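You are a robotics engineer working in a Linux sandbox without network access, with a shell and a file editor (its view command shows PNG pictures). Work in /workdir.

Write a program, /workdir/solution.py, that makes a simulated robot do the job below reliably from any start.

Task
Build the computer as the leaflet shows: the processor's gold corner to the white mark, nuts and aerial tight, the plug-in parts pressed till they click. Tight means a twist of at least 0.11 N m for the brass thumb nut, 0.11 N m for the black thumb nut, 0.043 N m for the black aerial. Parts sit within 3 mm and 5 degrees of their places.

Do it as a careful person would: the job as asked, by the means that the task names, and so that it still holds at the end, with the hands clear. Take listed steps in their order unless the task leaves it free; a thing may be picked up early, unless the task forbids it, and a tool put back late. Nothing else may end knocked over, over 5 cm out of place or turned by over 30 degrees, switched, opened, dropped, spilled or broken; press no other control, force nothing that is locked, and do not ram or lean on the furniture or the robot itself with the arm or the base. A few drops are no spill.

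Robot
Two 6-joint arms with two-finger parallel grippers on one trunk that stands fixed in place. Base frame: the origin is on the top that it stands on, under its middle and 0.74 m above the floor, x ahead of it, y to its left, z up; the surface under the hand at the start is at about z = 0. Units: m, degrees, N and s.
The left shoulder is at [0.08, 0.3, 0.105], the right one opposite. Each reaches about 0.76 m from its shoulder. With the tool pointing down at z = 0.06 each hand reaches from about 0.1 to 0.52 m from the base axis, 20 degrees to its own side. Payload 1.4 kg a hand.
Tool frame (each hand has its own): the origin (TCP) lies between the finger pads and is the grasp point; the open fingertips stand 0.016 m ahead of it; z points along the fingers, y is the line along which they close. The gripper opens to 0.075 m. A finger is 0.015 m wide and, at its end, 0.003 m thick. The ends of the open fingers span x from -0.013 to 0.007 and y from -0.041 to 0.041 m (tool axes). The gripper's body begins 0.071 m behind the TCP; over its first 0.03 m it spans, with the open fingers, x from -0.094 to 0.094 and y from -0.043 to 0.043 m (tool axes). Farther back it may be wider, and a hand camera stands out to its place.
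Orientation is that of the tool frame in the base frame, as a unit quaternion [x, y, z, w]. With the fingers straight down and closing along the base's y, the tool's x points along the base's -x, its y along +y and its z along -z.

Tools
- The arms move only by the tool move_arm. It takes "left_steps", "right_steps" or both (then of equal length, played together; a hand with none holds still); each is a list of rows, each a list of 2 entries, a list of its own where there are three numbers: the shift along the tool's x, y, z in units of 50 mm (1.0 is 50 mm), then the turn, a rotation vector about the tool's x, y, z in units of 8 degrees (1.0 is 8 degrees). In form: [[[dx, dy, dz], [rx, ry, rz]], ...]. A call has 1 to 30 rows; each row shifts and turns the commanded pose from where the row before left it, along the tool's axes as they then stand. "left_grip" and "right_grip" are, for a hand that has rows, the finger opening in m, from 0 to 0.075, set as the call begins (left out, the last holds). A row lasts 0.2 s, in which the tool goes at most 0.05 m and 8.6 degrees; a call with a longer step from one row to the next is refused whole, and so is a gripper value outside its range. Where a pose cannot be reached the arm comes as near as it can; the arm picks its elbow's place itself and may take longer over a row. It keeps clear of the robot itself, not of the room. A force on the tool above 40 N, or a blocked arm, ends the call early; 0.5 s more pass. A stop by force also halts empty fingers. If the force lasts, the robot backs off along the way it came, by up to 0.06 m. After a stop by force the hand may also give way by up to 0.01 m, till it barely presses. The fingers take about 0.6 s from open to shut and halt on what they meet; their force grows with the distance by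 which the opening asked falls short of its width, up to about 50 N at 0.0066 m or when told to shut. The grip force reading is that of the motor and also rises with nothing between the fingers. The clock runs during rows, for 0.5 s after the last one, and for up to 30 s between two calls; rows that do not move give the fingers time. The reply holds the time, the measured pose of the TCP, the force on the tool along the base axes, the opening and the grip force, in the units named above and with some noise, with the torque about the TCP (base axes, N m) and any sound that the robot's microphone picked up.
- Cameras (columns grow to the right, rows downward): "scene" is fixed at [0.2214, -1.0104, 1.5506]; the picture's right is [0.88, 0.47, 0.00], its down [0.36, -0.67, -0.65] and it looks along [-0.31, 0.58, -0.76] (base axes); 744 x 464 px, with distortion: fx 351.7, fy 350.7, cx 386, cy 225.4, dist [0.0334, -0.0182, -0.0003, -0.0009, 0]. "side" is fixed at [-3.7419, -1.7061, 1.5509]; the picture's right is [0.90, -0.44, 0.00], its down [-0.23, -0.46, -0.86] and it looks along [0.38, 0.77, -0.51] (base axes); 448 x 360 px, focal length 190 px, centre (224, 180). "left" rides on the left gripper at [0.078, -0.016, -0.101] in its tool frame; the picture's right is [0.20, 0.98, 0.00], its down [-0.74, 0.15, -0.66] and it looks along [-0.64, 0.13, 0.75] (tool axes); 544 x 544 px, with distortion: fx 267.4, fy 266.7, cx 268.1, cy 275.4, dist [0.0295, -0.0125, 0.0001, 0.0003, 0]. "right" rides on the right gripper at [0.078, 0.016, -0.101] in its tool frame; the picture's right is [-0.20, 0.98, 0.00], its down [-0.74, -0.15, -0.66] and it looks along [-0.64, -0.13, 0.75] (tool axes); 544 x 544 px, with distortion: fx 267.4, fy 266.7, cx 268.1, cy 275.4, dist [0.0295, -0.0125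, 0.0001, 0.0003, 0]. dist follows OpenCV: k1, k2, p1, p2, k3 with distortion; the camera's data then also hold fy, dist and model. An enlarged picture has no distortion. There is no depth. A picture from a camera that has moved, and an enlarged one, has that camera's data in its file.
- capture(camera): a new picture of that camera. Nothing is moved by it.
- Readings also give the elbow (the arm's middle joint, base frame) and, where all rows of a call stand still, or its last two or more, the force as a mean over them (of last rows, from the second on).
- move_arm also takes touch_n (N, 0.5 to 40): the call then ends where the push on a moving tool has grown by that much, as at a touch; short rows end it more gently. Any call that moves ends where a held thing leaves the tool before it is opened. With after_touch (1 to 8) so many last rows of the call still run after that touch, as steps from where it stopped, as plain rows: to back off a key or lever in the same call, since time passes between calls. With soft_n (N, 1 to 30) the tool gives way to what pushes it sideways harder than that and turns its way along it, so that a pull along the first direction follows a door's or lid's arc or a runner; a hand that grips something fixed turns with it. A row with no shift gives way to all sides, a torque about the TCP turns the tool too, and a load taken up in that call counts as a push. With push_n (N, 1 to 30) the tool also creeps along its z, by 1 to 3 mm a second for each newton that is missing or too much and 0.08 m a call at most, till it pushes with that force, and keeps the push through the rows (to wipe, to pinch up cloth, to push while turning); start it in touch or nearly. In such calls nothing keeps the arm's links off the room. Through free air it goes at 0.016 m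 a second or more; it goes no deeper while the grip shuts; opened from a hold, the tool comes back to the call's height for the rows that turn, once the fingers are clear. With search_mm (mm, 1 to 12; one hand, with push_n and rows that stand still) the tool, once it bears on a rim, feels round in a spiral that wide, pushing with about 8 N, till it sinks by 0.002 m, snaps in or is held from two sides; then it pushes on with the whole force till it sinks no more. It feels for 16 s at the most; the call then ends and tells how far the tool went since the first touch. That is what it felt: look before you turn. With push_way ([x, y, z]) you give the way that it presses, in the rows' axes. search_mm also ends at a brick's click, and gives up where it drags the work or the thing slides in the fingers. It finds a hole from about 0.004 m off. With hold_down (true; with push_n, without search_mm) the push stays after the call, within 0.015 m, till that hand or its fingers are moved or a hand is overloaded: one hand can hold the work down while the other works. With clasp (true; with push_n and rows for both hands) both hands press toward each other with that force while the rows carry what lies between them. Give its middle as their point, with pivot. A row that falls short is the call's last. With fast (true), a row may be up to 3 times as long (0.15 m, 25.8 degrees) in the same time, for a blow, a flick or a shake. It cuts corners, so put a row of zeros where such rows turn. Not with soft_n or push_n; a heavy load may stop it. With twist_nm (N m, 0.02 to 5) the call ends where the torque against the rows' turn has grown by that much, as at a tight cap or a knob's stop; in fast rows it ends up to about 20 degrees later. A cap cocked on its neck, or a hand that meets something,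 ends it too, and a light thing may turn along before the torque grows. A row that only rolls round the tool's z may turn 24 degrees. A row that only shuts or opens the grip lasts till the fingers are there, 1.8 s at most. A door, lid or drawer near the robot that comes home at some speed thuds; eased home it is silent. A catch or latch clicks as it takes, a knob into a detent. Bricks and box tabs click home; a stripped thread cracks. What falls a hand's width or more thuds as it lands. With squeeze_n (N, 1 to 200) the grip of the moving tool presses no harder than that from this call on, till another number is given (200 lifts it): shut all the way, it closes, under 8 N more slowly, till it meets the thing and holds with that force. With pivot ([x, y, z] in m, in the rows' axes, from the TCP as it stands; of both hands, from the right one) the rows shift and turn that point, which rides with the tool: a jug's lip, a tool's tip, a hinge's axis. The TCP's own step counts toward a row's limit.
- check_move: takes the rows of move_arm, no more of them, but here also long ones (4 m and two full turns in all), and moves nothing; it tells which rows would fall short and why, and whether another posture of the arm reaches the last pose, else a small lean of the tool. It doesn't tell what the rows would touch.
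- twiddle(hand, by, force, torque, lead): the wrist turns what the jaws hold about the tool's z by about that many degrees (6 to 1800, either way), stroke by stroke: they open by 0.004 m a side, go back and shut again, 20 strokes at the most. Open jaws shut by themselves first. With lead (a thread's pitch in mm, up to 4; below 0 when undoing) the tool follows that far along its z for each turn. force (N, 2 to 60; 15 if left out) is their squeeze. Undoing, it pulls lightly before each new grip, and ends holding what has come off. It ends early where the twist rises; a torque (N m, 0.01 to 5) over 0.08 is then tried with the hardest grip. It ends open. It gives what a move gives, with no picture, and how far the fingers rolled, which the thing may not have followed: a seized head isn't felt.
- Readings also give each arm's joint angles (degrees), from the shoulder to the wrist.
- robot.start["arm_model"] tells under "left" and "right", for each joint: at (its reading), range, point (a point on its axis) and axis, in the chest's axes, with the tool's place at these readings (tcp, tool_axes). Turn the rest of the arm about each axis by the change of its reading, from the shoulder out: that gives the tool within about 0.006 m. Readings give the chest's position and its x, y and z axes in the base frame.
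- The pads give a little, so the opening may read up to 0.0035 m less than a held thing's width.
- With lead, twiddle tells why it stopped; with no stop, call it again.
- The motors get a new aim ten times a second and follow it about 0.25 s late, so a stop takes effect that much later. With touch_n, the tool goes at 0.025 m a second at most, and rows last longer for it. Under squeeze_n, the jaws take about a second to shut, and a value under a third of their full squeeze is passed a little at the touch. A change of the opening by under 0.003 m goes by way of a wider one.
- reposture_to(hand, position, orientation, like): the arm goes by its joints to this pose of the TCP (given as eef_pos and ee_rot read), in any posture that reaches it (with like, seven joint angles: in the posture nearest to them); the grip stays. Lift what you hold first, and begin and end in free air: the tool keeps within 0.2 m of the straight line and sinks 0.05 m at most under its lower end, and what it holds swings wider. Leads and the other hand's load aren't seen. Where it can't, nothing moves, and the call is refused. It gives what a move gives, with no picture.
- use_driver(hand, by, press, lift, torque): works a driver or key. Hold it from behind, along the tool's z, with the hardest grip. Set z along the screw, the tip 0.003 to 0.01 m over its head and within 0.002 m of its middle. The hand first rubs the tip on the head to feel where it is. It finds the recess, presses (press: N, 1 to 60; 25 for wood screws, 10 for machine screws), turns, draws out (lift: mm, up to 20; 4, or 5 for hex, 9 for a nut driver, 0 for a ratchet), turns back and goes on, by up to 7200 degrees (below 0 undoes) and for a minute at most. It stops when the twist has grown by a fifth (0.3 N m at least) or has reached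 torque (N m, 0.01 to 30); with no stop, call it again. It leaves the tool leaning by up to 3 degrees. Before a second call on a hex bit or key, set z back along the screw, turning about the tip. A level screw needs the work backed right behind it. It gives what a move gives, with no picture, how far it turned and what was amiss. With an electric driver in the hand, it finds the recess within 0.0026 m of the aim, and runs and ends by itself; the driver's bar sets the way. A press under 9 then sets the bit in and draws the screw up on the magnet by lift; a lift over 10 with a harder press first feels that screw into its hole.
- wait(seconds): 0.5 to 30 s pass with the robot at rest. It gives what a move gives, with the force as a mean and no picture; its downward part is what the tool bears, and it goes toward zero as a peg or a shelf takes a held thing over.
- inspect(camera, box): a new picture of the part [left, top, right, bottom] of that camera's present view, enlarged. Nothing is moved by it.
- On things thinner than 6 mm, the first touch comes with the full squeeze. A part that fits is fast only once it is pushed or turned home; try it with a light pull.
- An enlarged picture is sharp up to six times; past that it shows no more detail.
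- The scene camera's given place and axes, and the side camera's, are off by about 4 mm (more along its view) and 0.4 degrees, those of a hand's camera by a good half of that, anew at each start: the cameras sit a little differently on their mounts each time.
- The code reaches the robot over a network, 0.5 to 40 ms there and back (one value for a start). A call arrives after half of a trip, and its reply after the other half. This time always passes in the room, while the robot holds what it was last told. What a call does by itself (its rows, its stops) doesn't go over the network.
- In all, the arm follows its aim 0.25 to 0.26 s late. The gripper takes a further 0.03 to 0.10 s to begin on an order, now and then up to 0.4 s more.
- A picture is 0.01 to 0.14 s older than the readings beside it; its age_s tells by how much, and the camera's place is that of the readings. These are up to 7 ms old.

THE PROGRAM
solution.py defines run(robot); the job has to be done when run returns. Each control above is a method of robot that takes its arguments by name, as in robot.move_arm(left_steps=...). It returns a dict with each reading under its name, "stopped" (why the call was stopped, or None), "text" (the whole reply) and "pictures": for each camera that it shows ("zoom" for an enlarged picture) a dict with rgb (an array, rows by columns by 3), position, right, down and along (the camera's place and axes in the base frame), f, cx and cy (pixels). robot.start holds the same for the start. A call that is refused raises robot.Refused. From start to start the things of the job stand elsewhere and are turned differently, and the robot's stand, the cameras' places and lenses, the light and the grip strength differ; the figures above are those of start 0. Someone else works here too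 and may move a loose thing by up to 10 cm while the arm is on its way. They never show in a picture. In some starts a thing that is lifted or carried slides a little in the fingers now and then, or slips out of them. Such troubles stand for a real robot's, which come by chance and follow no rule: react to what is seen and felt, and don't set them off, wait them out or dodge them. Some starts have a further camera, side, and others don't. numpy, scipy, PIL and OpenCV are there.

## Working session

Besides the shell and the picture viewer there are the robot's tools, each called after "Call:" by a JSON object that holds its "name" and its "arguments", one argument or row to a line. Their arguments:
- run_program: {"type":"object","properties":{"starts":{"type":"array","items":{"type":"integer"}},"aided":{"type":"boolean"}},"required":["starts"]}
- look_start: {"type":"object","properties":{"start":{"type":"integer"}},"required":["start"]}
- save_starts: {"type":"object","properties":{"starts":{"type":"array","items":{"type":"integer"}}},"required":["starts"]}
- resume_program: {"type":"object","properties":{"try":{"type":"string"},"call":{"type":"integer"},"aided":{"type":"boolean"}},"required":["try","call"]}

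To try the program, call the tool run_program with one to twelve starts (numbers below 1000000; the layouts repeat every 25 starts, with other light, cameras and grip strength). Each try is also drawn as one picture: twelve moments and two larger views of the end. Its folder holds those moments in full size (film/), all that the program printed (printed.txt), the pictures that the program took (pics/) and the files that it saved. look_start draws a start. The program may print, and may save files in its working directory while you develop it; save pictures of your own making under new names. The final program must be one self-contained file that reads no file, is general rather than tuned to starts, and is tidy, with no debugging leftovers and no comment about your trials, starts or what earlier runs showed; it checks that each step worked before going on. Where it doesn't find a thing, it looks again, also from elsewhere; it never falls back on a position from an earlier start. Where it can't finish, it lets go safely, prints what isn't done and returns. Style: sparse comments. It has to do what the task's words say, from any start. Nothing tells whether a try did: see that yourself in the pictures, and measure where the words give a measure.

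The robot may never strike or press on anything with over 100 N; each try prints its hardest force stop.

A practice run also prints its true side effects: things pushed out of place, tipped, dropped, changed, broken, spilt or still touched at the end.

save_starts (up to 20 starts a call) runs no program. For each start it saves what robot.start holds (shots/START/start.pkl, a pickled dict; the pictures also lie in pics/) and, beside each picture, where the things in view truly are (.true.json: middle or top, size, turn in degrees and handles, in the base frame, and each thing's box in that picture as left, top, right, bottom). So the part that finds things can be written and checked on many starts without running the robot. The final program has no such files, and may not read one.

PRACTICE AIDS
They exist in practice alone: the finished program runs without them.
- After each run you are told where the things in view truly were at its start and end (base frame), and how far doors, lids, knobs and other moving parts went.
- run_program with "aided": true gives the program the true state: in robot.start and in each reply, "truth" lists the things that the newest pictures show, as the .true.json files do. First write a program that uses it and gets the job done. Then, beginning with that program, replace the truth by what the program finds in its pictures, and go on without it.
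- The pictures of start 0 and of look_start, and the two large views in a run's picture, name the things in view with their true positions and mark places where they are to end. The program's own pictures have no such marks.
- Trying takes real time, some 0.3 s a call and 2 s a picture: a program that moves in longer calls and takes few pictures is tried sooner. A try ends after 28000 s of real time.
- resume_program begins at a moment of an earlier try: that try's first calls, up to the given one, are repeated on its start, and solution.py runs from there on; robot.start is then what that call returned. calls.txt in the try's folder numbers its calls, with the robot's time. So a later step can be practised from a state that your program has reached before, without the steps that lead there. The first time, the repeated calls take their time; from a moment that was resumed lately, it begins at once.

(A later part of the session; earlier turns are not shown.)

Call:
{"name": "run_program", "arguments": {
  "starts": [0,2,11,26,34,31,38,40,42,44,46,48],
  "aided": true
}}

```text
start 0: the program ran to its end; ended at 198 s after 259 calls; force stops 0; side effects: none; picture: runs/022_start0/film.png
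truly, at the start (base frame, m): main board middle [0.425, 0.275, 0.05], turned -89.0 degrees; processor middle [0.291, 0.465, 0.018], turned -21.0 degrees; heat sink middle [0.16, 0.122, 0.02], turned -23.0 degrees; power supply middle [0.234, -0.243, 0.023], turned 27.0 degrees; black thumb nut middle [0.193, -0.345, 0.008], turned -112.0 degrees; memory stick middle [0.404, -0.196, 0.025], turned -93.0 degrees; disk drive middle [0.464, -0.304, 0.058], turned -93.0 degrees; brass thumb nut middle [0.114, -0.368, 0.008], turned -119.0 degrees; black thumb nut middle [0.268, -0.382, 0.008], turned -112.0 degrees; memory stick middle [0.402, -0.232, 0.025], turned -93.0 degrees; disk drive middle [0.422, -0.301, 0.058], turned -93.0 degrees; cooling fan middle [0.246, 0.332, 0.008], turned -88.0 degrees; network card middle [0.374, -0.298, 0.039], turned -93.0 degrees; orange boot stick middle [0.336, -0.27, 0.034], turned -93.0 degrees; black aerial middle [0.333, -0.32, 0.058], turned -93.0 degrees; parts stand middle [0.4, -0.262, 0.013], turned -93.0 degrees
truly, at the end (base frame, m): main board middle [0.351, 0.054, 0.046], turned -90.0 degrees; processor middle [0.291, 0.465, 0.018], turned -21.0 degrees; heat sink middle [0.16, 0.122, 0.02], turned -23.0 degrees; power supply middle [0.234, -0.243, 0.023], turned 27.0 degrees; brass thumb nut middle [0.149, -0.248, 0.008], turned -68.0 degrees; black thumb nut middle [0.193, -0.345, 0.008], turned -112.0 degrees; memory stick middle [0.404, -0.196, 0.025], turned -93.0 degrees; disk drive middle [0.464, -0.304, 0.058], turned -93.0 degrees; brass thumb nut middle [0.114, -0.368, 0.008], turned -119.0 degrees; black thumb nut middle [0.268, -0.382, 0.008], turned -112.0 degrees; memory stick middle [0.402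, -0.232, 0.025], turned -93.0 degrees; disk drive middle [0.422, -0.301, 0.058], turned -93.0 degrees; cooling fan middle [0.246, 0.332, 0.008], turned -88.0 degrees; network card middle [0.374, -0.298, 0.039], turned -93.0 degrees; black aerial middle [0.333, -0.32, 0.058], turned -93.0 degrees; pink block middle [0.291, 0.465, 0.008], turned -111.0 degrees
Trying again, as there is no way to grip the brass nut.
Trying again, as there is no way to grip the brass nut.
Stopped, as there is no way to grip the brass nut. Not done: brass nut A, brass nut B, processor, heat sink, far black nut, near black nut, tightening the far black nut, power supply, fan, first memory stick, second memory stick, first disk, second disk, network card, boot stick, aerial.

start 2: the program ran to its end; ended at 1701 s after 1215 calls; force stops 1, the hardest at 40 N; side effects: none; picture: runs/022_start2/film.png
truly, at the start (base frame, m): main board middle [0.393, 0.286, 0.05], turned -93.0 degrees; processor middle [0.443, 0.437, 0.018], turned 5.0 degrees; heat sink middle [0.227, 0.233, 0.02], turned -15.0 degrees; power supply middle [0.178, -0.188, 0.023], turned -5.0 degrees; memory stick middle [0.418, -0.238, 0.025], turned -94.0 degrees; disk drive middle [0.478, -0.346, 0.058], turned -94.0 degrees; brass thumb nut middle [0.325, -0.46, 0.008], turned -90.0 degrees; black thumb nut middle [0.373, -0.434, 0.008], turned -84.0 degrees; memory stick middle [0.416, -0.274, 0.025], turned -94.0 degrees; disk drive middle [0.436, -0.343, 0.058], turned -94.0 degrees; cooling fan middle [0.203, 0.39, 0.008], turned -98.0 degrees; network card middle [0.388, -0.339, 0.039], turned -94.0 degrees; orange boot stick middle [0.35, -0.311, 0.034], turned -94.0 degrees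; black aerial middle [0.347, -0.361, 0.058], turned -94.0 degrees; board rest middle [0.393, 0.286, 0.011], turned -93.0 degrees; parts stand middle [0.414, -0.303, 0.013], turned -94.0 degrees
truly, at the end (base frame, m): main board middle [0.35, 0.055, 0.046], turned -90.0 degrees; heat sink middle [0.35, 0.084, 0.048], turned 90.0 degrees; power supply middle [0.392, -0.098, 0.032], turned -90.0 degrees; brass thumb nut middle [0.427, -0.022, 0.027], turned -2.0 degrees; black thumb nut middle [0.307, 0.083, 0.068], turned 9.0 degrees; brass thumb nut middle [0.273, 0.132, 0.027], turned -79.0 degrees; black thumb nut middle [0.393, 0.083, 0.068], turned -145.0 degrees; cooling fan middle [0.35, 0.084, 0.069], turned -90.0 degrees; network card middle [0.267, 0.062, 0.051], turned -90.0 degrees; orange boot stick middle [0.421, 0.085, 0.069], turned -88.0 degrees; black aerial middle [0.422, 0.053, 0.098], turned 20.0 degrees; board rest middle [0.393, 0.286, 0.011], turned -93.0 degrees; pink block middle [0.443, 0.437, 0.008], turned -85.0 degrees; parts stand middle [0.419, -0.305, 0.013], turned -93.0 degrees
Trying again, as the right arm was stopped.
The computer is built.

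start 11: the program ran to its end; ended at 402 s after 362 calls; force stops 0; side effects: none; picture: runs/022_start11/film.png
truly, at the start (base frame, m): main board middle [0.416, 0.272, 0.05], turned -102.0 degrees; processor middle [0.351, 0.459, 0.018], turned 25.0 degrees; power supply middle [0.268, -0.234, 0.023], turned 19.0 degrees; memory stick middle [0.42, -0.187, 0.025], turned -91.0 degrees; disk drive middle [0.485, -0.292, 0.058], turned -91.0 degrees; memory stick middle [0.42, -0.223, 0.025], turned -91.0 degrees; disk drive middle [0.443, -0.291, 0.058], turned -91.0 degrees; cooling fan middle [0.251, 0.36, 0.008], turned -87.0 degrees; network card middle [0.396, -0.29, 0.039], turned -91.0 degrees; orange boot stick middle [0.356, -0.264, 0.034], turned -91.0 degrees; black aerial middle [0.355, -0.314, 0.058], turned -91.0 degrees; board rest middle [0.416, 0.272, 0.011], turned -102.0 degrees; parts stand middle [0.42, -0.253, 0.013], turned -91.0 degrees; pink block middle [0.351, 0.459, 0.008], turned -65.0 degrees; computer frame middle [0.35, 0.0, 0.016], turned -90.0 degrees; leaflet middle [0.658, -0.079, 0.133], turned -89.0 degrees
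truly, at the end (base frame, m): main board middle [0.35, 0.055, 0.046], turned -90.0 degrees; power supply middle [0.268, -0.234, 0.023], turned 19.0 degrees; brass thumb nut middle [0.131, -0.323, 0.008], turned -103.0 degrees; black thumb nut middle [0.181, -0.225, 0.008], turned -53.0 degrees; memory stick middle [0.42, -0.187, 0.025], turned -91.0 degrees; disk drive middle [0.485, -0.292, 0.058], turned -91.0 degrees; brass thumb nut middle [0.273, 0.132, 0.027], turned -116.0 degrees; black thumb nut middle [0.256, -0.358, 0.008], turned -89.0 degrees; disk drive middle [0.443, -0.291, 0.058], turned -91.0 degrees; network card middle [0.396, -0.29, 0.039], turned -91.0 degrees; orange boot stick middle [0.356, -0.264, 0.034], turned -91.0 degrees; black aerial middle [0.355, -0.314, 0.058], turned -91.0 degrees; board rest middle [0.416, 0.272, 0.011], turned -102.0 degrees; parts stand middle [0.42, -0.253, 0.013], turned -91.0 degrees
Trying again, as the main board slipped out of the fingers.
Trying again, as there is no way to grip the brass nut.
Trying again, as there is no way to grip the brass nut.
Stopped, as there is no way to grip the brass nut. Not done: brass nut B, processor, heat sink, far black nut, near black nut, tightening the far black nut, power supply, fan, first memory stick, second memory stick, first disk, second disk, network card, boot stick, aerial.

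start 26: the program ran to its end; ended at 1534 s after 1118 calls; force stops 1, the hardest at 40 N; side effects: none; picture: runs/022_start26/film.png
truly, at the start (base frame, m): main board middle [0.415, 0.258, 0.05], turned -88.0 degrees; processor middle [0.356, 0.468, 0.018], turned 26.0 degrees; memory stick middle [0.417, -0.219, 0.025], turned -85.0 degrees; disk drive middle [0.491, -0.317, 0.058], turned -85.0 degrees; black thumb nut middle [0.289, -0.416, 0.008], turned -112.0 degrees; memory stick middle [0.42, -0.255, 0.025], turned -85.0 degrees; disk drive middle [0.45, -0.32, 0.058], turned -85.0 degrees; network card middle [0.402, -0.324, 0.039], turned -85.0 degrees; orange boot stick middle [0.36, -0.302, 0.034], turned -85.0 degrees; black aerial middle [0.364, -0.352, 0.058], turned -85.0 degrees; board rest middle [0.415, 0.258, 0.011], turned -88.0 degrees; parts stand middle [0.422, -0.285, 0.013], turned -85.0 degrees; pink block middle [0.356, 0.468, 0.008], turned -64.0 degrees; computer frame middle [0.35, 0.0, 0.016], turned -90.0 degrees; leaflet middle [0.655, 0.088, 0.133], turned -89.0 degrees; masking tape middle [0.66, 0.5, 0.013], turned -90.0 degrees
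truly, at the end (base frame, m): main board middle [0.35, 0.056, 0.046], turned -90.0 degrees; heat sink middle [0.351, 0.084, 0.048], turned 90.0 degrees; power supply middle [0.391, -0.098, 0.032], turned -90.0 degrees; brass thumb nut middle [0.273, 0.132, 0.027], turned -64.0 degrees; black thumb nut middle [0.307, 0.084, 0.068], turned 17.0 degrees; disk drive middle [0.27, -0.098, 0.059], turned -90.0 degrees; brass thumb nut middle [0.427, -0.022, 0.027], turned -104.0 degrees; black thumb nut middle [0.393, 0.084, 0.068], turned -166.0 degrees; cooling fan middle [0.351, 0.084, 0.069], turned 0.0 degrees; orange boot stick middle [0.384, -0.3, 0.02], turned -85.0 degrees; black aerial middle [0.366, -0.352, 0.058], turned -85.0 degrees; parts stand middle [0.424, -0.285, 0.013], turned -85.0 degrees; board rest middle [0.415, 0.258, 0.011], turned -88.0 degrees
Trying again, as the right arm was stopped.
Trying again, as the right arm cannot reach that far.
Trying again, as the boot stick could not be picked up.
Stopped, as the boot stick could not be picked up. Not done: boot stick, aerial.

start 34: the program ran to its end; ended at 982 s after 681 calls; force stops 0; side effects: none; picture: runs/022_start34/film.png
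truly, at the start (base frame, m): main board middle [0.401, 0.262, 0.05], turned -81.0 degrees; processor middle [0.246, 0.452, 0.018], turned -31.0 degrees; heat sink middle [0.212, 0.245, 0.02], turned -33.0 degrees; power supply middle [0.165, -0.131, 0.023], turned 4.0 degrees; brass thumb nut middle [0.135, -0.339, 0.008], turned -61.0 degrees; black thumb nut middle [0.24, -0.318, 0.008], turned -87.0 degrees; memory stick middle [0.428, -0.226, 0.025], turned -95.0 degrees; disk drive middle [0.485, -0.335, 0.058], turned -95.0 degrees; brass thumb nut middle [0.357, -0.419, 0.008], turned -57.0 degrees; black thumb nut middle [0.228, -0.379, 0.008], turned -87.0 degrees; memory stick middle [0.425, -0.262, 0.025], turned -95.0 degrees; disk drive middle [0.443, -0.331, 0.058], turned -95.0 degrees; cooling fan middle [0.245, 0.36, 0.008], turned -83.0 degrees; network card middle [0.396, -0.326, 0.039], turned -95.0 degrees; orange boot stick middle [0.358, -0.298, 0.034], turned -95.0 degrees; black aerial middle [0.353, -0.348, 0.058], turned -95.0 degrees
truly, at the end (base frame, m): main board middle [0.351, 0.055, 0.046], turned -90.0 degrees; heat sink middle [0.351, 0.083, 0.049], turned -90.0 degrees; power supply middle [0.165, -0.131, 0.023], turned 4.0 degrees; brass thumb nut middle [0.427, -0.022, 0.027], turned -59.0 degrees; black thumb nut middle [0.247, -0.334, 0.01], turned -171.0 degrees; memory stick middle [0.428, -0.226, 0.025], turned -95.0 degrees; disk drive middle [0.485, -0.335, 0.058], turned -95.0 degrees; brass thumb nut middle [0.273, 0.132, 0.027], turned -2.0 degrees; memory stick middle [0.425, -0.262, 0.025], turned -95.0 degrees; disk drive middle [0.443, -0.331, 0.058], turned -95.0 degrees; cooling fan middle [0.245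, 0.36, 0.008], turned -83.0 degrees; network card middle [0.396, -0.326, 0.039], turned -95.0 degrees; orange boot stick middle [0.358, -0.298, 0.034], turned -95.0 degrees; black aerial middle [0.353, -0.348, 0.058], turned -95.0 degrees; pink block middle [0.245, 0.452, 0.008], turned -121.0 degrees; board rest middle [0.401, 0.262, 0.011], turned -81.0 degrees
Trying again, as the black nut slipped out of the fingers.
Trying again, as the black nut could not be picked up.
Stopped, as there is no way to grip the black nut. Not done: near black nut, tightening the far black nut, power supply, fan, first memory stick, second memory stick, first disk, second disk, network card, boot stick, aerial.

start 31: the program ran to its end; ended at 1687 s after 1220 calls; force stops 0; side effects: none; picture: runs/022_start31/film.png
truly, at the start (base frame, m): main board middle [0.403, 0.266, 0.05], turned -95.0 degrees; processor middle [0.451, 0.421, 0.018], turned -32.0 degrees; heat sink middle [0.201, 0.226, 0.02], turned 22.0 degrees; power supply middle [0.154, -0.232, 0.023], turned -9.0 degrees; memory stick middle [0.409, -0.212, 0.025], turned -85.0 degrees; disk drive middle [0.484, -0.309, 0.058], turned -85.0 degrees; memory stick middle [0.412, -0.248, 0.025], turned -85.0 degrees; disk drive middle [0.443, -0.313, 0.058], turned -85.0 degrees; cooling fan middle [0.182, 0.363, 0.008], turned -99.0 degrees; network card middle [0.395, -0.317, 0.039], turned -85.0 degrees; orange boot stick middle [0.353, -0.296, 0.034], turned -85.0 degrees; black aerial middle [0.357, -0.345, 0.058], turned -85.0 degrees; board rest middle [0.403, 0.266, 0.011], turned -95.0 degrees; parts stand middle [0.415, -0.278, 0.013], turned -85.0 degrees; pink block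 middle [0.451, 0.421, 0.008], turned -122.0 degrees; leaflet middle [0.648, 0.104, 0.133], turned -94.0 degrees
truly, at the end (base frame, m): main board middle [0.35, 0.054, 0.046], turned -90.0 degrees; heat sink middle [0.351, 0.083, 0.048], turned 90.0 degrees; power supply middle [0.391, -0.099, 0.032], turned -90.0 degrees; brass thumb nut middle [0.273, 0.132, 0.027], turned -140.0 degrees; black thumb nut middle [0.307, 0.082, 0.068], turned -116.0 degrees; disk drive middle [0.27, -0.098, 0.059], turned -90.0 degrees; brass thumb nut middle [0.427, -0.022, 0.027], turned -92.0 degrees; black thumb nut middle [0.393, 0.082, 0.068], turned -166.0 degrees; disk drive middle [0.308, -0.098, 0.059], turned -90.0 degrees; cooling fan middle [0.351, 0.083, 0.069], turned 180.0 degrees; network card middle [0.268, 0.061, 0.051], turned -90.0 degrees; orange boot stick middle [0.422, 0.084, 0.069], turned -91.0 degrees; black aerial middle [0.422, 0.052, 0.098], turned -40.0 degrees; pink block middle [0.451, 0.421, 0.008], turned -122.0 degrees; board rest middle [0.403, 0.266, 0.011], turned -95.0 degrees; parts stand middle [0.419, -0.277, 0.013], turned -84.0 degrees
The computer is built.

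start 38: the program ran to its end; ended at 1747 s after 1317 calls; force stops 0; side effects: none; picture: runs/022_start38/film.png
truly, at the start (base frame, m): main board middle [0.424, 0.255, 0.05], turned -92.0 degrees; processor middle [0.375, 0.437, 0.018], turned -9.0 degrees; power supply middle [0.199, -0.226, 0.023], turned 26.0 degrees; memory stick middle [0.397, -0.236, 0.025], turned -73.0 degrees; disk drive middle [0.49, -0.317, 0.058], turned -73.0 degrees; black thumb nut middle [0.374, -0.449, 0.008], turned -61.0 degrees; memory stick middle [0.407, -0.271, 0.025], turned -73.0 degrees; disk drive middle [0.45, -0.329, 0.058], turned -73.0 degrees; cooling fan middle [0.283, 0.269, 0.008], turned -94.0 degrees; network card middle [0.404, -0.342, 0.039], turned -73.0 degrees; orange boot stick middle [0.358, -0.33, 0.034], turned -73.0 degrees; black aerial middle [0.373, -0.378, 0.058], turned -73.0 degrees; parts stand middle [0.416, -0.3, 0.013], turned -73.0 degrees; board rest middle [0.424, 0.255, 0.011], turned -92.0 degrees; pink block middle [0.375, 0.437, 0.008], turned -99.0 degrees; computer frame middle [0.35, 0.0, 0.016], turned -90.0 degrees
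truly, at the end (base frame, m): main board middle [0.35, 0.054, 0.046], turned -90.0 degrees; heat sink middle [0.35, 0.083, 0.048], turned 89.0 degrees; power supply middle [0.391, -0.099, 0.032], turned -90.0 degrees; brass thumb nut middle [0.427, -0.022, 0.027], turned -42.0 degrees; black thumb nut middle [0.307, 0.082, 0.068], turned -92.0 degrees; brass thumb nut middle [0.273, 0.132, 0.027], turned 10.0 degrees; black thumb nut middle [0.393, 0.082, 0.068], turned -92.0 degrees; cooling fan middle [0.35, 0.083, 0.069], turned -90.0 degrees; network card middle [0.267, 0.061, 0.051], turned -90.0 degrees; orange boot stick middle [0.421, 0.084, 0.069], turned -90.0 degrees; black aerial middle [0.422, 0.052, 0.098], turned 5.0 degrees; pink block middle [0.375, 0.437, 0.008], turned -99.0 degrees; parts stand middle [0.421, -0.3, 0.013], turned -72.0 degrees; board rest middle [0.424, 0.254, 0.011], turned -92.0 degrees
The computer is built.

start 40: the program ran to its end; ended at 2209 s after 1711 calls; force stops 0; side effects: none; picture: runs/022_start40/film.png
truly, at the start (base frame, m): main board middle [0.426, 0.278, 0.05], turned -98.0 degrees; processor middle [0.419, 0.46, 0.018], turned 10.0 degrees; heat sink middle [0.221, 0.226, 0.02], turned 31.0 degrees; memory stick middle [0.42, -0.24, 0.025], turned -98.0 degrees; disk drive middle [0.47, -0.353, 0.058], turned -98.0 degrees; memory stick middle [0.414, -0.276, 0.025], turned -98.0 degrees; disk drive middle [0.428, -0.347, 0.058], turned -98.0 degrees; cooling fan middle [0.257, 0.371, 0.008], turned -64.0 degrees; network card middle [0.381, -0.339, 0.039], turned -98.0 degrees; orange boot stick middle [0.345, -0.308, 0.034], turned -98.0 degrees; black aerial middle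 [0.338, -0.358, 0.058], turned -98.0 degrees; board rest middle [0.426, 0.278, 0.011], turned -98.0 degrees; parts stand middle [0.41, -0.306, 0.013], turned -98.0 degrees; pink block middle [0.419, 0.46, 0.008], turned -80.0 degrees; computer frame middle [0.35, 0.0, 0.016], turned -90.0 degrees; masking tape middle [0.66, 0.5, 0.013], turned -90.0 degrees
truly, at the end (base frame, m): main board middle [0.351, 0.054, 0.046], turned -90.0 degrees; heat sink middle [0.352, 0.083, 0.048], turned 89.0 degrees; power supply middle [0.391, -0.099, 0.032], turned -90.0 degrees; brass thumb nut middle [0.273, 0.132, 0.027], turned -118.0 degrees; black thumb nut middle [0.394, 0.082, 0.068], turned -178.0 degrees; disk drive middle [0.27, -0.098, 0.059], turned -90.0 degrees; brass thumb nut middle [0.427, -0.022, 0.027], turned -82.0 degrees; black thumb nut middle [0.308, 0.082, 0.068], turned -136.0 degrees; disk drive middle [0.308, -0.098, 0.059], turned -90.0 degrees; cooling fan middle [0.352, 0.083, 0.069], turned -90.0 degrees; orange boot stick middle [0.423, 0.084, 0.069], turned -90.0 degrees; black aerial middle [0.423, 0.052, 0.098], turned -56.0 degrees; parts stand middle [0.418, -0.306, 0.013], turned -97.0 degrees; board rest middle [0.426, 0.278, 0.011], turned -98.0 degrees
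The computer is built.

start 42: the program ran to its end; ended at 1892 s after 1461 calls; force stops 0; side effects: none; picture: runs/022_start42/film.png
truly, at the start (base frame, m): main board middle [0.434, 0.28, 0.05], turned -89.0 degrees; processor middle [0.384, 0.434, 0.018], turned 11.0 degrees; power supply middle [0.183, -0.151, 0.023], turned 29.0 degrees; memory stick middle [0.417, -0.233, 0.025], turned -98.0 degrees; disk drive middle [0.469, -0.345, 0.058], turned -98.0 degrees; black thumb nut middle [0.278, -0.356, 0.008], turned -59.0 degrees; memory stick middle [0.413, -0.269, 0.025], turned -98.0 degrees; disk drive middle [0.427, -0.339, 0.058], turned -98.0 degrees; network card middle [0.38, -0.332, 0.039], turned -98.0 degrees; orange boot stick middle [0.344, -0.302, 0.034], turned -98.0 degrees; black aerial middle [0.337, -0.351, 0.058], turned -98.0 degrees; parts stand middle [0.409, -0.298, 0.013], turned -98.0 degrees; pink block middle [0.384, 0.434, 0.008], turned -79.0 degrees; computer frame middle [0.35, 0.0, 0.016], turned -90.0 degrees; parts bin middle [0.645, -0.53, 0.063], turned -93.0 degrees; leaflet middle [0.638, 0.018, 0.133], turned -90.0 degrees
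truly, at the end (base frame, m): main board middle [0.351, 0.054, 0.046], turned -90.0 degrees; heat sink middle [0.352, 0.082, 0.048], turned 89.0 degrees; power supply middle [0.391, -0.098, 0.032], turned -90.0 degrees; brass thumb nut middle [0.273, 0.132, 0.027], turned -19.0 degrees; black thumb nut middle [0.308, 0.082, 0.068], turned -71.0 degrees; disk drive middle [0.27, -0.098, 0.059], turned -90.0 degrees; brass thumb nut middle [0.427, -0.022, 0.027], turned 31.0 degrees; black thumb nut middle [0.394, 0.082, 0.068], turned -77.0 degrees; cooling fan middle [0.352, 0.082, 0.069], turned -90.0 degrees; network card middle [0.268, 0.061, 0.051], turned -90.0 degrees; orange boot stick middle [0.423, 0.084, 0.069], turned -89.0 degrees; black aerial middle [0.423, 0.052, 0.098], turned 4.0 degrees; parts stand middle [0.414, -0.299, 0.013], turned -97.0 degrees; board rest middle [0.434, 0.28, 0.011], turned -89.0 degrees
Trying again, as the power supply does not sit right.
The computer is built.

start 44: the program ran to its end; ended at 1588 s after 1122 calls; force stops 0; side effects: none; picture: runs/022_start44/film.png
truly, at the start (base frame, m): main board middle [0.424, 0.266, 0.05], turned -91.0 degrees; processor middle [0.453, 0.452, 0.018], turned 37.0 degrees; heat sink middle [0.132, 0.171, 0.02], turned 6.0 degrees; power supply middle [0.136, -0.131, 0.023], turned 19.0 degrees; memory stick middle [0.426, -0.217, 0.025], turned -100.0 degrees; disk drive middle [0.473, -0.33, 0.058], turned -100.0 degrees; memory stick middle [0.42, -0.252, 0.025], turned -100.0 degrees; disk drive middle [0.432, -0.323, 0.058], turned -100.0 degrees; cooling fan middle [0.267, 0.329, 0.008], turned -82.0 degrees; network card middle [0.385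, -0.314, 0.039], turned -100.0 degrees; orange boot stick middle [0.35, -0.282, 0.034], turned -100.0 degrees; black aerial middle [0.341, -0.332, 0.058], turned -100.0 degrees; parts stand middle [0.415, -0.282, 0.013], turned -100.0 degrees; pink block middle [0.453, 0.452, 0.008], turned -53.0 degrees; computer frame middle [0.35, 0.0, 0.016], turned -90.0 degrees; masking tape middle [0.66, 0.5, 0.013], turned -90.0 degrees
truly, at the end (base frame, m): main board middle [0.35, 0.055, 0.046], turned -90.0 degrees; heat sink middle [0.35, 0.084, 0.048], turned 90.0 degrees; power supply middle [0.392, -0.099, 0.032], turned -90.0 degrees; brass thumb nut middle [0.427, -0.022, 0.027], turned 81.0 degrees; black thumb nut middle [0.393, 0.083, 0.068], turned -174.0 degrees; memory stick middle [0.354, 0.025, 0.037], turned -90.0 degrees; disk drive middle [0.27, -0.098, 0.059], turned -89.0 degrees; brass thumb nut middle [0.273, 0.132, 0.027], turned -90.0 degrees; black thumb nut middle [0.307, 0.083, 0.068], turned -23.0 degrees; disk drive middle [0.308, -0.098, 0.059], turned -90.0 degrees; cooling fan middle [0.35, 0.084, 0.069], turned -90.0 degrees; orange boot stick middle [0.422, 0.085, 0.069], turned -89.0 degrees; black aerial middle [0.422, 0.053, 0.098], turned -40.0 degrees; pink block middle [0.453, 0.452, 0.008], turned -53.0 degrees; parts stand middle [0.42, -0.282, 0.013], turned -100.0 degrees; board rest middle [0.424, 0.266, 0.011], turned -91.0 degrees
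The computer is built.

start 46: the program ran to its end; ended at 1583 s after 1105 calls; force stops 0; side effects: none; picture: runs/022_start46/film.png
truly, at the start (base frame, m): main board middle [0.427, 0.265, 0.05], turned -88.0 degrees; processor middle [0.454, 0.456, 0.018], turned -28.0 degrees; heat sink middle [0.178, 0.221, 0.02], turned 2.0 degrees; power supply middle [0.191, -0.107, 0.023], turned -1.0 degrees; black thumb nut middle [0.303, -0.29, 0.008], turned -63.0 degrees; memory stick middle [0.433, -0.255, 0.025], turned -87.0 degrees; disk drive middle [0.504, -0.355, 0.058], turned -87.0 degrees; memory stick middle [0.435, -0.291, 0.025], turned -87.0 degrees; disk drive middle [0.463, -0.357, 0.058], turned -87.0 degrees; cooling fan middle [0.187, 0.377, 0.008], turned -88.0 degrees; network card middle [0.415, -0.359, 0.039], turned -87.0 degrees; orange boot stick middle [0.373, -0.336, 0.034], turned -87.0 degrees; black aerial middle [0.376, -0.386, 0.058], turned -87.0 degrees; board rest middle [0.427, 0.265, 0.011], turned -88.0 degrees; parts stand middle [0.436, -0.321, 0.013], turned -87.0 degrees; pink block middle [0.454, 0.456, 0.008], turned -118.0 degrees
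truly, at the end (base frame, m): main board middle [0.35, 0.054, 0.046], turned -90.0 degrees; heat sink middle [0.351, 0.083, 0.048], turned 90.0 degrees; power supply middle [0.391, -0.098, 0.032], turned -90.0 degrees; brass thumb nut middle [0.427, -0.022, 0.027], turned 32.0 degrees; black thumb nut middle [0.393, 0.083, 0.068], turned -108.0 degrees; disk drive middle [0.27, -0.098, 0.059], turned -90.0 degrees; brass thumb nut middle [0.272, 0.132, 0.027], turned -108.0 degrees; black thumb nut middle [0.307, 0.082, 0.068], turned -137.0 degrees; memory stick middle [0.354, -0.001, 0.037], turned -90.0 degrees; disk drive middle [0.308, -0.098, 0.059], turned -89.0 degrees; cooling fan middle [0.351, 0.083, 0.069], turned 180.0 degrees; network card middle [0.267, 0.061, 0.051], turned -90.0 degrees; orange boot stick middle [0.422, 0.085, 0.07], turned -90.0 degrees; black aerial middle [0.422, 0.053, 0.098], turned -25.0 degrees; parts stand middle [0.44, -0.321, 0.013], turned -85.0 degrees; pink block middle [0.454, 0.456, 0.008], turned -118.0 degrees
The computer is built.

start 48: the program ran to its end; ended at 1573 s after 1131 calls; force stops 0; side effects: none; picture: runs/022_start48/film.png
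truly, at the start (base frame, m): main board middle [0.414, 0.273, 0.05], turned -79.0 degrees; processor middle [0.422, 0.461, 0.018], turned -14.0 degrees; power supply middle [0.139, -0.142, 0.023], turned 14.0 degrees; black thumb nut middle [0.299, -0.316, 0.008], turned -124.0 degrees; memory stick middle [0.422, -0.24, 0.025], turned -85.0 degrees; disk drive middle [0.497, -0.337, 0.058], turned -85.0 degrees; black thumb nut middle [0.302, -0.267, 0.008], turned -52.0 degrees; memory stick middle [0.425, -0.275, 0.025], turned -85.0 degrees; disk drive middle [0.455, -0.341, 0.058], turned -85.0 degrees; cooling fan middle [0.314, 0.417, 0.008], turned -92.0 degrees; network card middle [0.408, -0.344, 0.039], turned -85.0 degrees; orange boot stick middle [0.365, -0.323, 0.034], turned -85.0 degrees; black aerial middle [0.37, -0.373, 0.058], turned -85.0 degrees; board rest middle [0.414, 0.273, 0.011], turned -79.0 degrees; parts stand middle [0.428, -0.305, 0.013], turned -85.0 degrees; pink block middle [0.422, 0.461, 0.008], turned -104.0 degrees
truly, at the end (base frame, m): main board middle [0.351, 0.054, 0.046], turned -90.0 degrees; heat sink middle [0.351, 0.083, 0.048], turned 89.0 degrees; power supply middle [0.392, -0.098, 0.032], turned -90.0 degrees; brass thumb nut middle [0.427, -0.022, 0.027], turned 16.0 degrees; black thumb nut middle [0.308, 0.083, 0.068], turned 124.0 degrees; disk drive middle [0.27, -0.098, 0.059], turned -90.0 degrees; brass thumb nut middle [0.273, 0.132, 0.027], turned 70.0 degrees; black thumb nut middle [0.394, 0.082, 0.068], turned 0.0 degrees; disk drive middle [0.308, -0.098, 0.059], turned -90.0 degrees; cooling fan middle [0.351, 0.083, 0.069], turned 180.0 degrees; network card middle [0.268, 0.062,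 0.051], turned -90.0 degrees; orange boot stick middle [0.423, 0.084, 0.069], turned -89.0 degrees; black aerial middle [0.423, 0.052, 0.098], turned -21.0 degrees; pink block middle [0.423, 0.461, 0.008], turned -104.0 degrees; board rest middle [0.414, 0.273, 0.011], turned -79.0 degrees; parts stand middle [0.434, -0.305, 0.013], turned -83.0 degrees
Trying again, as the processor does not sit right.
The computer is built.
```

```bash
cd /workdir && for r in runs/022_*; do echo "## $r: $(grep -E '=====|RETRY|MISSED|SLID|DOUBT|REFUSED|COLOUR|fetch|find ' $r/log.txt | sed -E 's/^\[([0-9]+)\] ===== (.*) [0-9.]+$/@\2/' | awk '/^@/{s=$0;next}{if(s)printf "%s: ",s; s=""; printf "%s | ",$0}' | cut -c1-900)"; done
```

```text
## runs/022_start0: @brass nut A: [160] RETRY there is no way to grip the brass nut | [208] RETRY there is no way to grip the brass nut | [256] RETRY there is no way to grip the brass nut | 
## runs/022_start11: @main board: [90] RETRY the main board slipped out of the fingers | [96] find main board 0.71 (416.98 272.24 23.98 -0.17 -0.05 -9.36) | @brass nut B: [260] RETRY there is no way to grip the brass nut | [308] RETRY there is no way to grip the brass nut | [356] RETRY there is no way to grip the brass nut | 
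## runs/022_start2: @brass nut A: [168] MISSED (0, 0) | @brass nut B: [284] fetch (280.2 -299.9 0 0 0 110) 3.48 | [384] RETRY the right arm was stopped | 
## runs/022_start26: @brass nut B: [260] RETRY the right arm was stopped | @heat sink: [368] fetch (266.83 375.24 0 0 0 -160) 2.54 | @boot stick: [1024] SLID | [1024] RETRY the right arm cannot reach that far | [1043] find parts stand 0.67 (425.23 -284.81 0.12 -0.31 -0.02 5) | [1051] find parts stand 0.67 (425.08 -284.5 0.22 -0.23 -0.01 5.07) | [1059] find parts stand 0.66 (425.25 -284.65 0.24 -0.25 -0.05 5.12) | [1067] find parts stand 0.68 (424.83 -284.79 0.06 -0.27 0.04 5.03) | [1072] RETRY the boot stick could not be picked up | [1084] find parts stand 0.67 (425.2 -284.57 0.16 -0.22 -0.01 5.1) | [1092] find parts stand 0.67 (425.03 -284.26 0.26 -0.18 0.01 5.01) | [1100] find parts stand 0.67 (425.25 -284.34 0.07 -0.26 -0.06 5.1) | [1108] find parts stand 0.67 (424.97 -284.5 0 -0.24 -0.01 5.06) | [1113] RETRY the boot stick could not be picked up | 
## runs/022_start31: @brass nut B: [208] fetch (250.53 -410.2 0 0 0 -95) 3.67 | @network card: [988] MISSED (0, 0) | [1033] MISSED (0, 0) | 
## runs/022_start34: @brass nut B: [211] fetch (228.53 -441.41 0 0 0 -90) 3.7 | @near black nut: [579] RETRY the black nut slipped out of the fingers | [587] find black nut 0.54 (244.26 -334.58 -0.79 0 -0.07 0) | [590] find black nut 0.57 (235.5 -339.39 -2.08 0.02 0.08 0) | [598] find black nut 0.42 (247.79 -335.33 -1.92 -0.01 -0.02 0) | [601] find black nut 0.6 (233.76 -340.36 -0.61 0 0.05 0) | [609] find black nut 0.51 (242.93 -334.94 1.39 -0.11 -0.06 0) | [612] find black nut 0.6 (234.12 -340.39 -1.01 -0.01 0.06 0) | [620] find black nut 0.5 (242.51 -334.61 1.37 -0.1 -0.05 0) | [623] find black nut 0.6 (233.87 -339.94 -0.78 -0.04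 0.07 0) | [631] find black nut None None | [634] find black nut 0.59 (234.39 -340.21 -1.42 0.02 0.07 0) | [638] RETRY the black nut could not be picked up | [649] find black nut None None | [652] find black nut 0.54 (240.78 -339.52 0.56 -0.03 -0.06 0) | [655] find black nut 0.49 
## runs/022_start38: @main board: [123] MISSED (0, 0) | [157] MISSED (0, 0) | [191] MISSED (np.float64(1.2), np.float64(0.0)) | @brass nut B: [307] COLOUR 0.02 | [311] find brass nut 0.5 (218.47 -340.16 0.1 0 -0.06 0) | [314] find brass nut 0.6 (220.03 -335.5 -1.11 0 0.01 0) | @second disk: [975] SLID | 
## runs/022_start40: @brass nut A: [168] MISSED (0, 0) | [185] MISSED (0, 0) | [223] MISSED (np.float64(1.2), np.float64(0.0)) | @brass nut B: [314] fetch (250.43 -410.1 0 0 0 -65) 3.53 | [395] MISSED (0, 0) | [433] MISSED (0, 0) | [471] MISSED (np.float64(1.2), np.float64(0.0)) | @near black nut: [1011] MISSED (0, 0) | [1047] MISSED (0, 0) | [1081] MISSED (np.float64(1.2), np.float64(0.0)) | @fan: [1254] find fan 0.64 (258.61 457.57 0.41 0.16 -0.1 27.82) | @second memory stick: [1378] MISSED (0, 0) | [1401] MISSED (0, 0) | 
## runs/022_start42: @brass nut A: [168] MISSED (0, 0) | [206] MISSED (0, 0) | [244] MISSED (np.float64(1.2), np.float64(0.0)) | @near black nut: [660] fetch (250.53 -410 0 0 0 30) 2.7 | @power supply: [842] RETRY the power supply does not sit right | @second memory stick: [991] SLID | [1020] MISSED (0, 0) | [1054] MISSED (0, 0) | [1095] MISSED (np.float64(1.2), np.float64(0.0)) | [1139] MISSED (np.float64(0.37082039324993693), np.float64(1.141267819554184)) | 
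## runs/022_start44: @heat sink: [333] fetch (266.83 224.76 0 0 0 160) 3.16 | 
## runs/022_start46: 
## runs/022_start48: @processor: [375] RETRY the processor does not sit right | 
```

View /workdir/runs/022_start44/film.png

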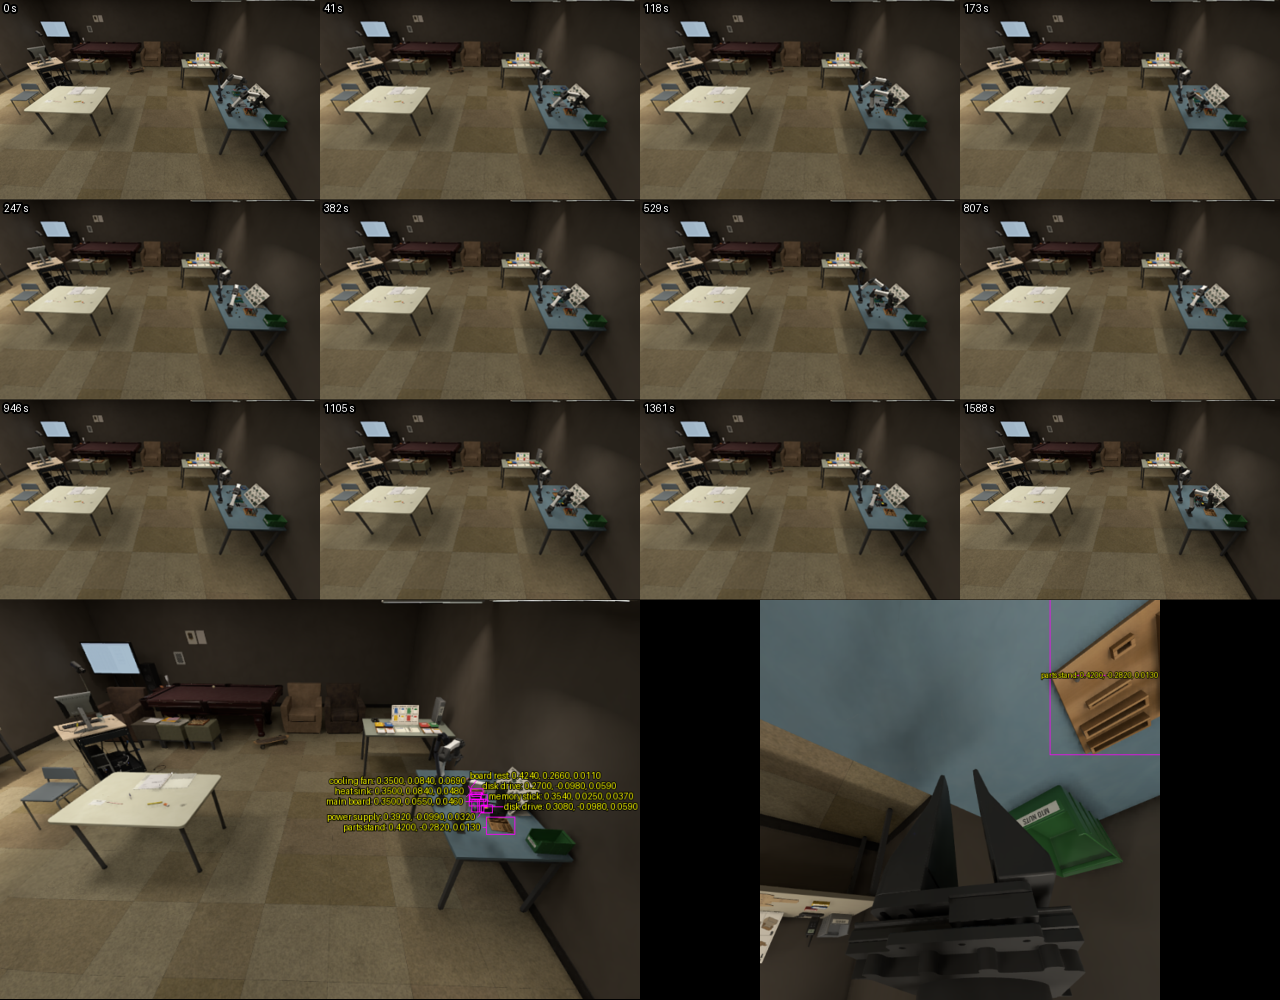

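```bash
cd /workdir && sed -n '/===== brass nut A/,/stroke/p' runs/022_start42/log.txt | cut -c1-170 | awk '/ press/{n++; if(n%3) next} {print}' | head -120
```

```text
[113] ===== brass nut A 155.3
[113] arcs [(174, -46), (174, -46), (164, -26), (154, -26), (154, -26)]
[116] choose brass nut 0.46 (0 0 14.5 -2.09 -7.82 -29.95) [30.0] (2 -22 144 48 92 31)
[119] spot brass nut 0.92 0.73 (0.24 -2.2 -1.39 0 0.04 0)
[121]   settle 15.5 (-0.93 1.04 -0.01) (0.06 0.22 0.1) (-0.9 -0.9 -1.3)
[122]   settle 11.5 (-0.63 0.58 0.61) (0.07 0.23 0.1) (-0.1 0 0.5)
[123]   settle 2.0 (0.3 -0.23 -0.05) (-0.05 0.15 -0.02) (-0.7 0.1 0.8)
[124]   settle 0 (0.38 -0.26 0.37) (0.1 0.23 -0.01) (-0.5 0.7 1.4)
[125] shut 18.4 (-0.58 -0.32 -0.3 0.03 0.26 0.01)
[126]   settle 5.0 (0.75 -0.25 -1.06) (0.07 0.13 0.1) (0.5 -0.1 -1.5)
[127]   settle 20.0 (-0.15 -0.04 -0.84) (-0.09 0.04 0.1) (0.4 0.4 -1.2)
[132] base 0.82 0.82 (-0.32 0.73 1.09 -0.06 -0.22 -0.12)
[132] held 0.94 (0.06 0.06 0.21 0 0.06 0) 0.94 (-0.37 -0.01 0.86 0.01 0.23 0)
[133]   settle 21.7 (-1.37 -0.89 -4.03) (-0.71 0.33 0.2) (-0.6 -2.4 -1.1)
[134]   settle 18.7 (-0.29 0.13 -0.09) (-0.46 0.28 0.19) (-5.7 -11.7 -4.9)
[136] base 0.8 0.8 (-0.09 0.6 0.05 0.06 -0.12 -0.09)
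[136] held 0.95 (0 0.01 -0.01 0 0 0) 0.94 (-0.42 -0.07 0.62 0.05 0.16 -0.01)
[136] TRUE  (273 131 46) yaw 37.0 tilt 0 (39 54) 
[137]   settle 17.2 (-0.56 0.73 0.17) (-0.34 0.24 0.27) (-1.8 -3.9 -1)
[138]   settle 16.2 (-0.36 -0.16 -3.82) (-0.68 0.37 0.13) (2.3 4.1 0.8)
[139]   settle 15.2 (-0.36 -0.27 -2.82) (-0.68 0.37 0.13) (1.8 3.9 0.7)
[140]   settle 14.2 (0.12 -0.56 -1.81) (-0.68 0.38 -0.03) (1.3 2.3 -0.8)
[141]   settle 13.2 (0.05 -0.43 -0.85) (-0.59 0.31 -0.04) (1.6 4.6 0.3)
[142]   settle 12.2 (0.18 -0.1 0.62) (-0.5 0.23 0.12) (-0.6 -1.4 -2.1)
[143]   settle 10.7 (0.21 1.05 3.61) (-0.15 0.11 0.03) (3.3 6 1.7)
[146]   press 2.5 (-1.19 -1.03 11.51) (-1.12 0.57 -0.1) (1.9 3.7 4.9)
[149]   press 2.5 (-0.74 -2.86 10.59) (-1.31 0.88 -0.08) (0.9 1.8 8.2)
[152]   press 2.5 (-0.67 -0.77 10.39) (-1.05 0.66 0.06) (-0.4 2.1 9.3)
[155]   press 3.75 (-0.91 -2.11 10.21) (-1.33 1.04 0.09) (0.3 2.5 9.3)
[158]   press 2.5 (-1.12 -4.28 10.32) (-1.33 1.06 0.47) (-0.2 2.5 8.5)
[161]   press 2.5 (-0.03 -1.6 10.25) (-1.25 0.94 -0.46) (1 2.9 8.7)
[164]   press 2.5 (-1.38 -1.15 10.43) (-1.4 0.97 0.47) (-2.7 -5.3 5)
[167]   settle 6.91 (0.4 -0.36 3.85) (-0.88 0.69 0.06) (1.8 1.8 7.2)
[168]   press 2.5 (0.01 -0.45 10.53) (-1.13 0.74 0.07) (0.4 0.5 8.4)
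[168] MISSED (0, 0)
[170]   settle 21.7 (-0.85 -1.83 -5.31) (-1.02 0.49 0.15) (1 4.4 -0.2)
[171]   settle 18.7 (0.4 1.33 2.89) (0.01 0.13 0.19) (-2.1 -3.3 -1.3)
[173] base 0.83 0.83 (1.08 -1.27 0.06 0 0.02 0.19)
[173] held 0.92 (-0.01 0.01 0 0 0.01 0) 0.9 (-0.49 -0.08 0.72 0.05 0.16 -0.01)
[173] TRUE  (276 131 49) yaw 36.0 tilt 0 (42 57) 
[174]   settle 17.2 (0.24 -1.91 -4.08) (-0.61 0.32 -0.07) (0 0.8 -0.6)
[175]   settle 16.2 (-0.42 0.02 0.25) (-0.1 0.21 0) (0.1 -2.9 -1.3)
[176]   settle 15.2 (0.59 1.28 2.46) (0.24 0.09 0.07) (-1.5 -3.6 -1.9)
[177]   settle 14.2 (0.1 -0.34 -2.27) (-0.36 0.26 0.08) (1.2 3.1 1.1)
[178]   settle 13.2 (-0.09 -0.24 -1.27) (-0.36 0.26 0.08) (2.9 5.3 2.1)
[179]   settle 12.2 (-0.09 -0.24 -0.17) (-0.36 0.26 0.08) (2.6 4.2 1.5)
[180]   settle 10.7 (-0.3 -0.19 1.08) (-0.2 0.28 0.07) (2.1 3.4 1.9)
[181]   settle 8.7 (-0.09 -0.36 3.04) (-0.1 0.21 0) (2.1 4.9 2.1)
[184]   press 2.5 (0.08 -0.37 11.46) (-0.45 0.34 -0.08) (1.6 4.8 4.7)
[187]   press 2.5 (-0.2 -1.01 11.33) (-0.7 0.38 -0.06) (1.8 0.5 4.2)
[190]   press 2.5 (0.06 1.19 11.27) (-0.79 0.45 -0.06) (1.3 3.2 4.9)
[193]   press 3.75 (0.23 -0.43 10.83) (-0.63 0.48 -0.06) (-0.3 -0.1 4.3)
[196]   press 2.5 (-0.27 -2.49 10.85) (-1.24 0.83 0.58) (-1.1 -4.1 3.1)
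[199]   press 2.5 (0.57 -0.48 9.9) (-0.98 0.57 -0.59) (-1.4 -3 5.9)
[202]   press 2.5 (-1.19 0.8 10.03) (-0.7 0.39 0.64) (1 2.7 7.8)
[205]   settle 6.74 (1.06 -0.2 3.44) (-0.79 0.46 0.1) (-3 -5.2 4.9)
[206]   press 2.5 (-0.58 0.31 10.23) (-1.04 0.5 0.11) (1.1 -0.1 5.8)
[206] MISSED (0, 0)
[208]   settle 21.7 (0.21 -0.93 -1.54) (-0.41 0.01 0) (2.2 1.7 -0.2)
[209]   settle 18.7 (0.33 -0.81 -1.72) (-0.5 0.08 0.08) (0.7 3.5 0.1)
[211] base 0.82 0.82 (-0.14 0.13 0.33 -0.04 0.04 -0.01)
[211] held 0.95 (0 0.01 -0.02 0 -0.01 -0.01) 0.94 (-0.41 -0.06 0.6 0.09 0.18 -0.01)
[211] TRUE  (274 130 44) yaw 36.0 tilt 0 (37 52) 
[212]   settle 17.2 (0.01 0.94 1.5) (-0.03 -0.15 -0.02) (-2 -3.6 -1.5)
[213]   settle 16.2 (-1.24 -0.41 -3.8) (-0.74 0.25 -0.07) (2.2 2.8 0.2)
[214]   settle 15.2 (0.06 1.06 1.54) (-0.19 -0.17 -0.01) (-1.5 -2.3 -0.8)
[215]   settle 14.2 (-0.54 -0.69 -2.42) (-0.65 0.19 -0.07) (1.6 4.4 1.3)
[216]   settle 13.2 (-0.06 -0.89 -1.51) (-0.65 0.19 -0.07) (1.6 4.1 0.2)
[217]   settle 12.2 (0.52 0.54 1.11) (-0.38 -0.02 -0.09) (0.8 2.1 1.4)
[218]   settle 10.7 (0.24 0.31 1) (-0.38 -0.03 -0.09) (2.3 4.4 2.6)
[219]   settle 8.7 (0.2 0.35 2.83) (-0.19 -0.17 -0.01) (2.4 4 3.8)
[222]   press 2.5 (0 0.1 11.1) (-0.06 0.02 -0.1) (0.1 -0.5 2.4)
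[225]   press 2.5 (0.47 -0.77 10.81) (-0.4 0.14 -0.08) (-2.5 -3.7 1.1)
[228]   press 2.5 (0.47 1.53 11.05) (0.11 0.04 -0.01) (1.2 3.2 3.1)
[231]   press 3.75 (-0.57 -0.14 10.41) (0.2 -0.04 -0.02) (-3.5 -6 0.8)
[234]   press 2.5 (-1.65 -1.79 10.59) (-0.66 0.35 0.47) (-6.3 -12.9 -1.3)
[237]   press 2.5 (0.49 1.4 10.77) (-0.66 0.32 -0.35) (-2 -7.2 1)
[240]   press 2.5 (-0.84 0.99 10.8) (0.27 0.07 0.36) (-2.5 -3 0.4)
[243]   settle 7.38 (0.22 0.06 3.75) (0.21 -0.03 0.07) (-0.8 -2.3 -0.7)
[244]   press 2.5 (-0.27 -0.03 10.64) (0.23 0.4 0) (-1 -1 2.8)
[244] MISSED (np.float64(1.2), np.float64(0.0))
[246]   settle 21.7 (1.15 2.99 -2.83) (-0.11 0.5 0.01) (1.4 3.4 -0.5)
[247]   settle 18.7 (-1.14 -2.47 -1.75) (-0.8 0.74 0.12) (4 7.8 2.1)
[249] base 0.83 0.83 (0.44 -0.14 0.68 -0.11 0.04 0.1)
[249] held 0.94 (-0.01 0.01 -0.01 0 0 0) 0.94 (-0.42 -0.06 0.61 0.08 0.15 0)
[249] TRUE  (273 128 44) yaw 36.0 tilt 1 (36 52) 
[250]   settle 17.2 (-0.4 2 5.12) (0.3 0.06 0.14) (-3 -6.3 -2.7)
[251]   settle 16.2 (-1.62 -2.45 -3.5) (-0.66 0.53 0.11) (5.1 13.5 2)
[252]   settle 15.2 (-0.03 0.9 3.85) (0.2 0.14 0.06) (0.4 -3.2 -1.5)
[253]   settle 14.2 (-0.61 -1.45 -2.89) (-0.66 0.53 0.11) (0.6 1.7 -0.3)
[254]   settle 13.2 (0.01 -0.29 -0.59) (-0.32 0.41 0.09) (-0.5 -1.3 -0.5)
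[255]   settle 12.2 (0.11 -0.19 0.41) (-0.32 0.41 0.09) (0.6 -0.8 -1)
[256]   settle 10.7 (0.52 0.86 0.54) (0.2 0.15 -0.1) (4 10.2 3)
[257]   settle 8.7 (0.14 0.95 2.03) (0.21 0.15 -0.01) (2.3 5.5 3)
[260]   press 2.5 (0.2 0.41 10.36) (0.11 0.22 -0.1) (0.2 3.5 3.3)
[263]   press 2.5 (0.37 -0.67 10.37) (-0.23 0.34 -0.08) (-1.1 -1.9 0.6)
[266]   settle 5.19 (-0.11 0.9 -2.4) (-0.07 0.36 -0.08) (1.6 4.5 1.6)
[267]   settle 2.19 (0.18 0.68 0.33) (0.18 0.31 -0.1) (1.8 5.2 2.4)
[268]   settle 0.0 (0.45 0.56 2.43) (0.45 0.1 -0.11) (2.1 5 2.8)
[269]   press 2.5 (-0.06 0.32 1.75) (0.37 0.17 -0.02) (-0.8 -4.8 0)
[270] TRUE  (273 132 31) yaw 36.0 tilt 0 (24 39) 
[271]   stroke 149.5 (0.38 -1.05 -0.16) 19.0 (4 7.5 2.9) -0.08
```

```bash
cd /workdir && for r in 2 26; do grep -B9 -A3 'RETRY the right arm was stopped' runs/022_start$r/log.txt | cut -c1-330; done
```

```text
[376]   stroke 119.75 (-1.29 -1.39 -0.21) 19.2 (-2.5 -1.9 3.9) -0.05
[377]   stroke -119.99 (0.57 0.45 0.9) 30.0 (2.7 2.1 0.3) -0.0
[378]   stroke 119.9 (-1.26 -1.31 0.51) 20.0 (-2.7 -1.5 3.7) -0.04
[379]   stroke -119.91 (0.17 1.85 -0.51) 30.0 (2.9 2 0.8) 0.01
[380]   stroke 119.69 (-1.58 -1.07 -3.43) 19.2 (-4.4 -1.9 3.6) -0.05
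[381]   stroke -119.81 (-0.15 -0.38 -0.32) 30.0 (5 3.1 0.5) 0.06
[382]   stroke 120.14 (-1.97 -1.53 -1.41) 20.4 (2.5 2.9 6.2) -0.06
[383] >> move_arm 570.9 stopped in row 2 (right hand): the force on the tool passed its limit at 40 N (the readings are from after the stop); the commanded pose is now the measured one stops so far: 1, the hardest at 40 N | stopped in row 2 (right hand): the force on the tool passed its limit at 40 N (the readings are from after
[384] >> reposture_to 571.6 None stops so far: 1, the hardest at 40 N
[384] RETRY the right arm was stopped
[385] >> move_arm 572.4 None stops so far: 1, the hardest at 40 N
[386] >> move_arm 574.0 None stops so far: 1, the hardest at 40 N
[387] >> move_arm 576.1 None stops so far: 1, the hardest at 40 N
[252]   stroke 120.02 (-3.6 -2.54 -1.59) 19.0 (-1.2 0 3.8) -0.02
[253]   stroke -120.02 (-0.04 -0.59 0.69) 30.3 (3.7 2.3 0.9) -0.0
[254]   stroke 120.04 (-2.27 -2.16 -0.63) 20.1 (-2.6 -1.6 3.5) -0.03
[255]   stroke -120.27 (-0.67 0.39 0.08) 29.9 (1.5 1.4 0.3) 0.03
[256]   stroke 120.37 (-2.57 -2.05 -2.24) 19.0 (-4.5 -2.6 2.2) -0.06
[257]   stroke -120.03 (-0.12 -0.91 -0.38) 30.3 (3.1 2.1 0.7) 0.06
[258]   stroke 119.8 (-2.75 -2.01 -0.21) 20.1 (2.3 3 5.4) -0.04
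[259] >> move_arm 437.8 stopped in row 1 (right hand): the force on the tool passed its limit at 40 N (the readings are from after the stop); the commanded pose is now the measured one stops so far: 1, the hardest at 40 N | stopped in row 1 (right hand): the force on the tool passed its limit at 40 N (the readings are from after
[260] >> reposture_to 438.6 None stops so far: 1, the hardest at 40 N
[260] RETRY the right arm was stopped
[261] >> move_arm 439.3 None stops so far: 1, the hardest at 40 N
[262] >> move_arm 440.8 None stops so far: 1, the hardest at 40 N
[263] >> move_arm 443.0 None stops so far: 1, the hardest at 40 N
```

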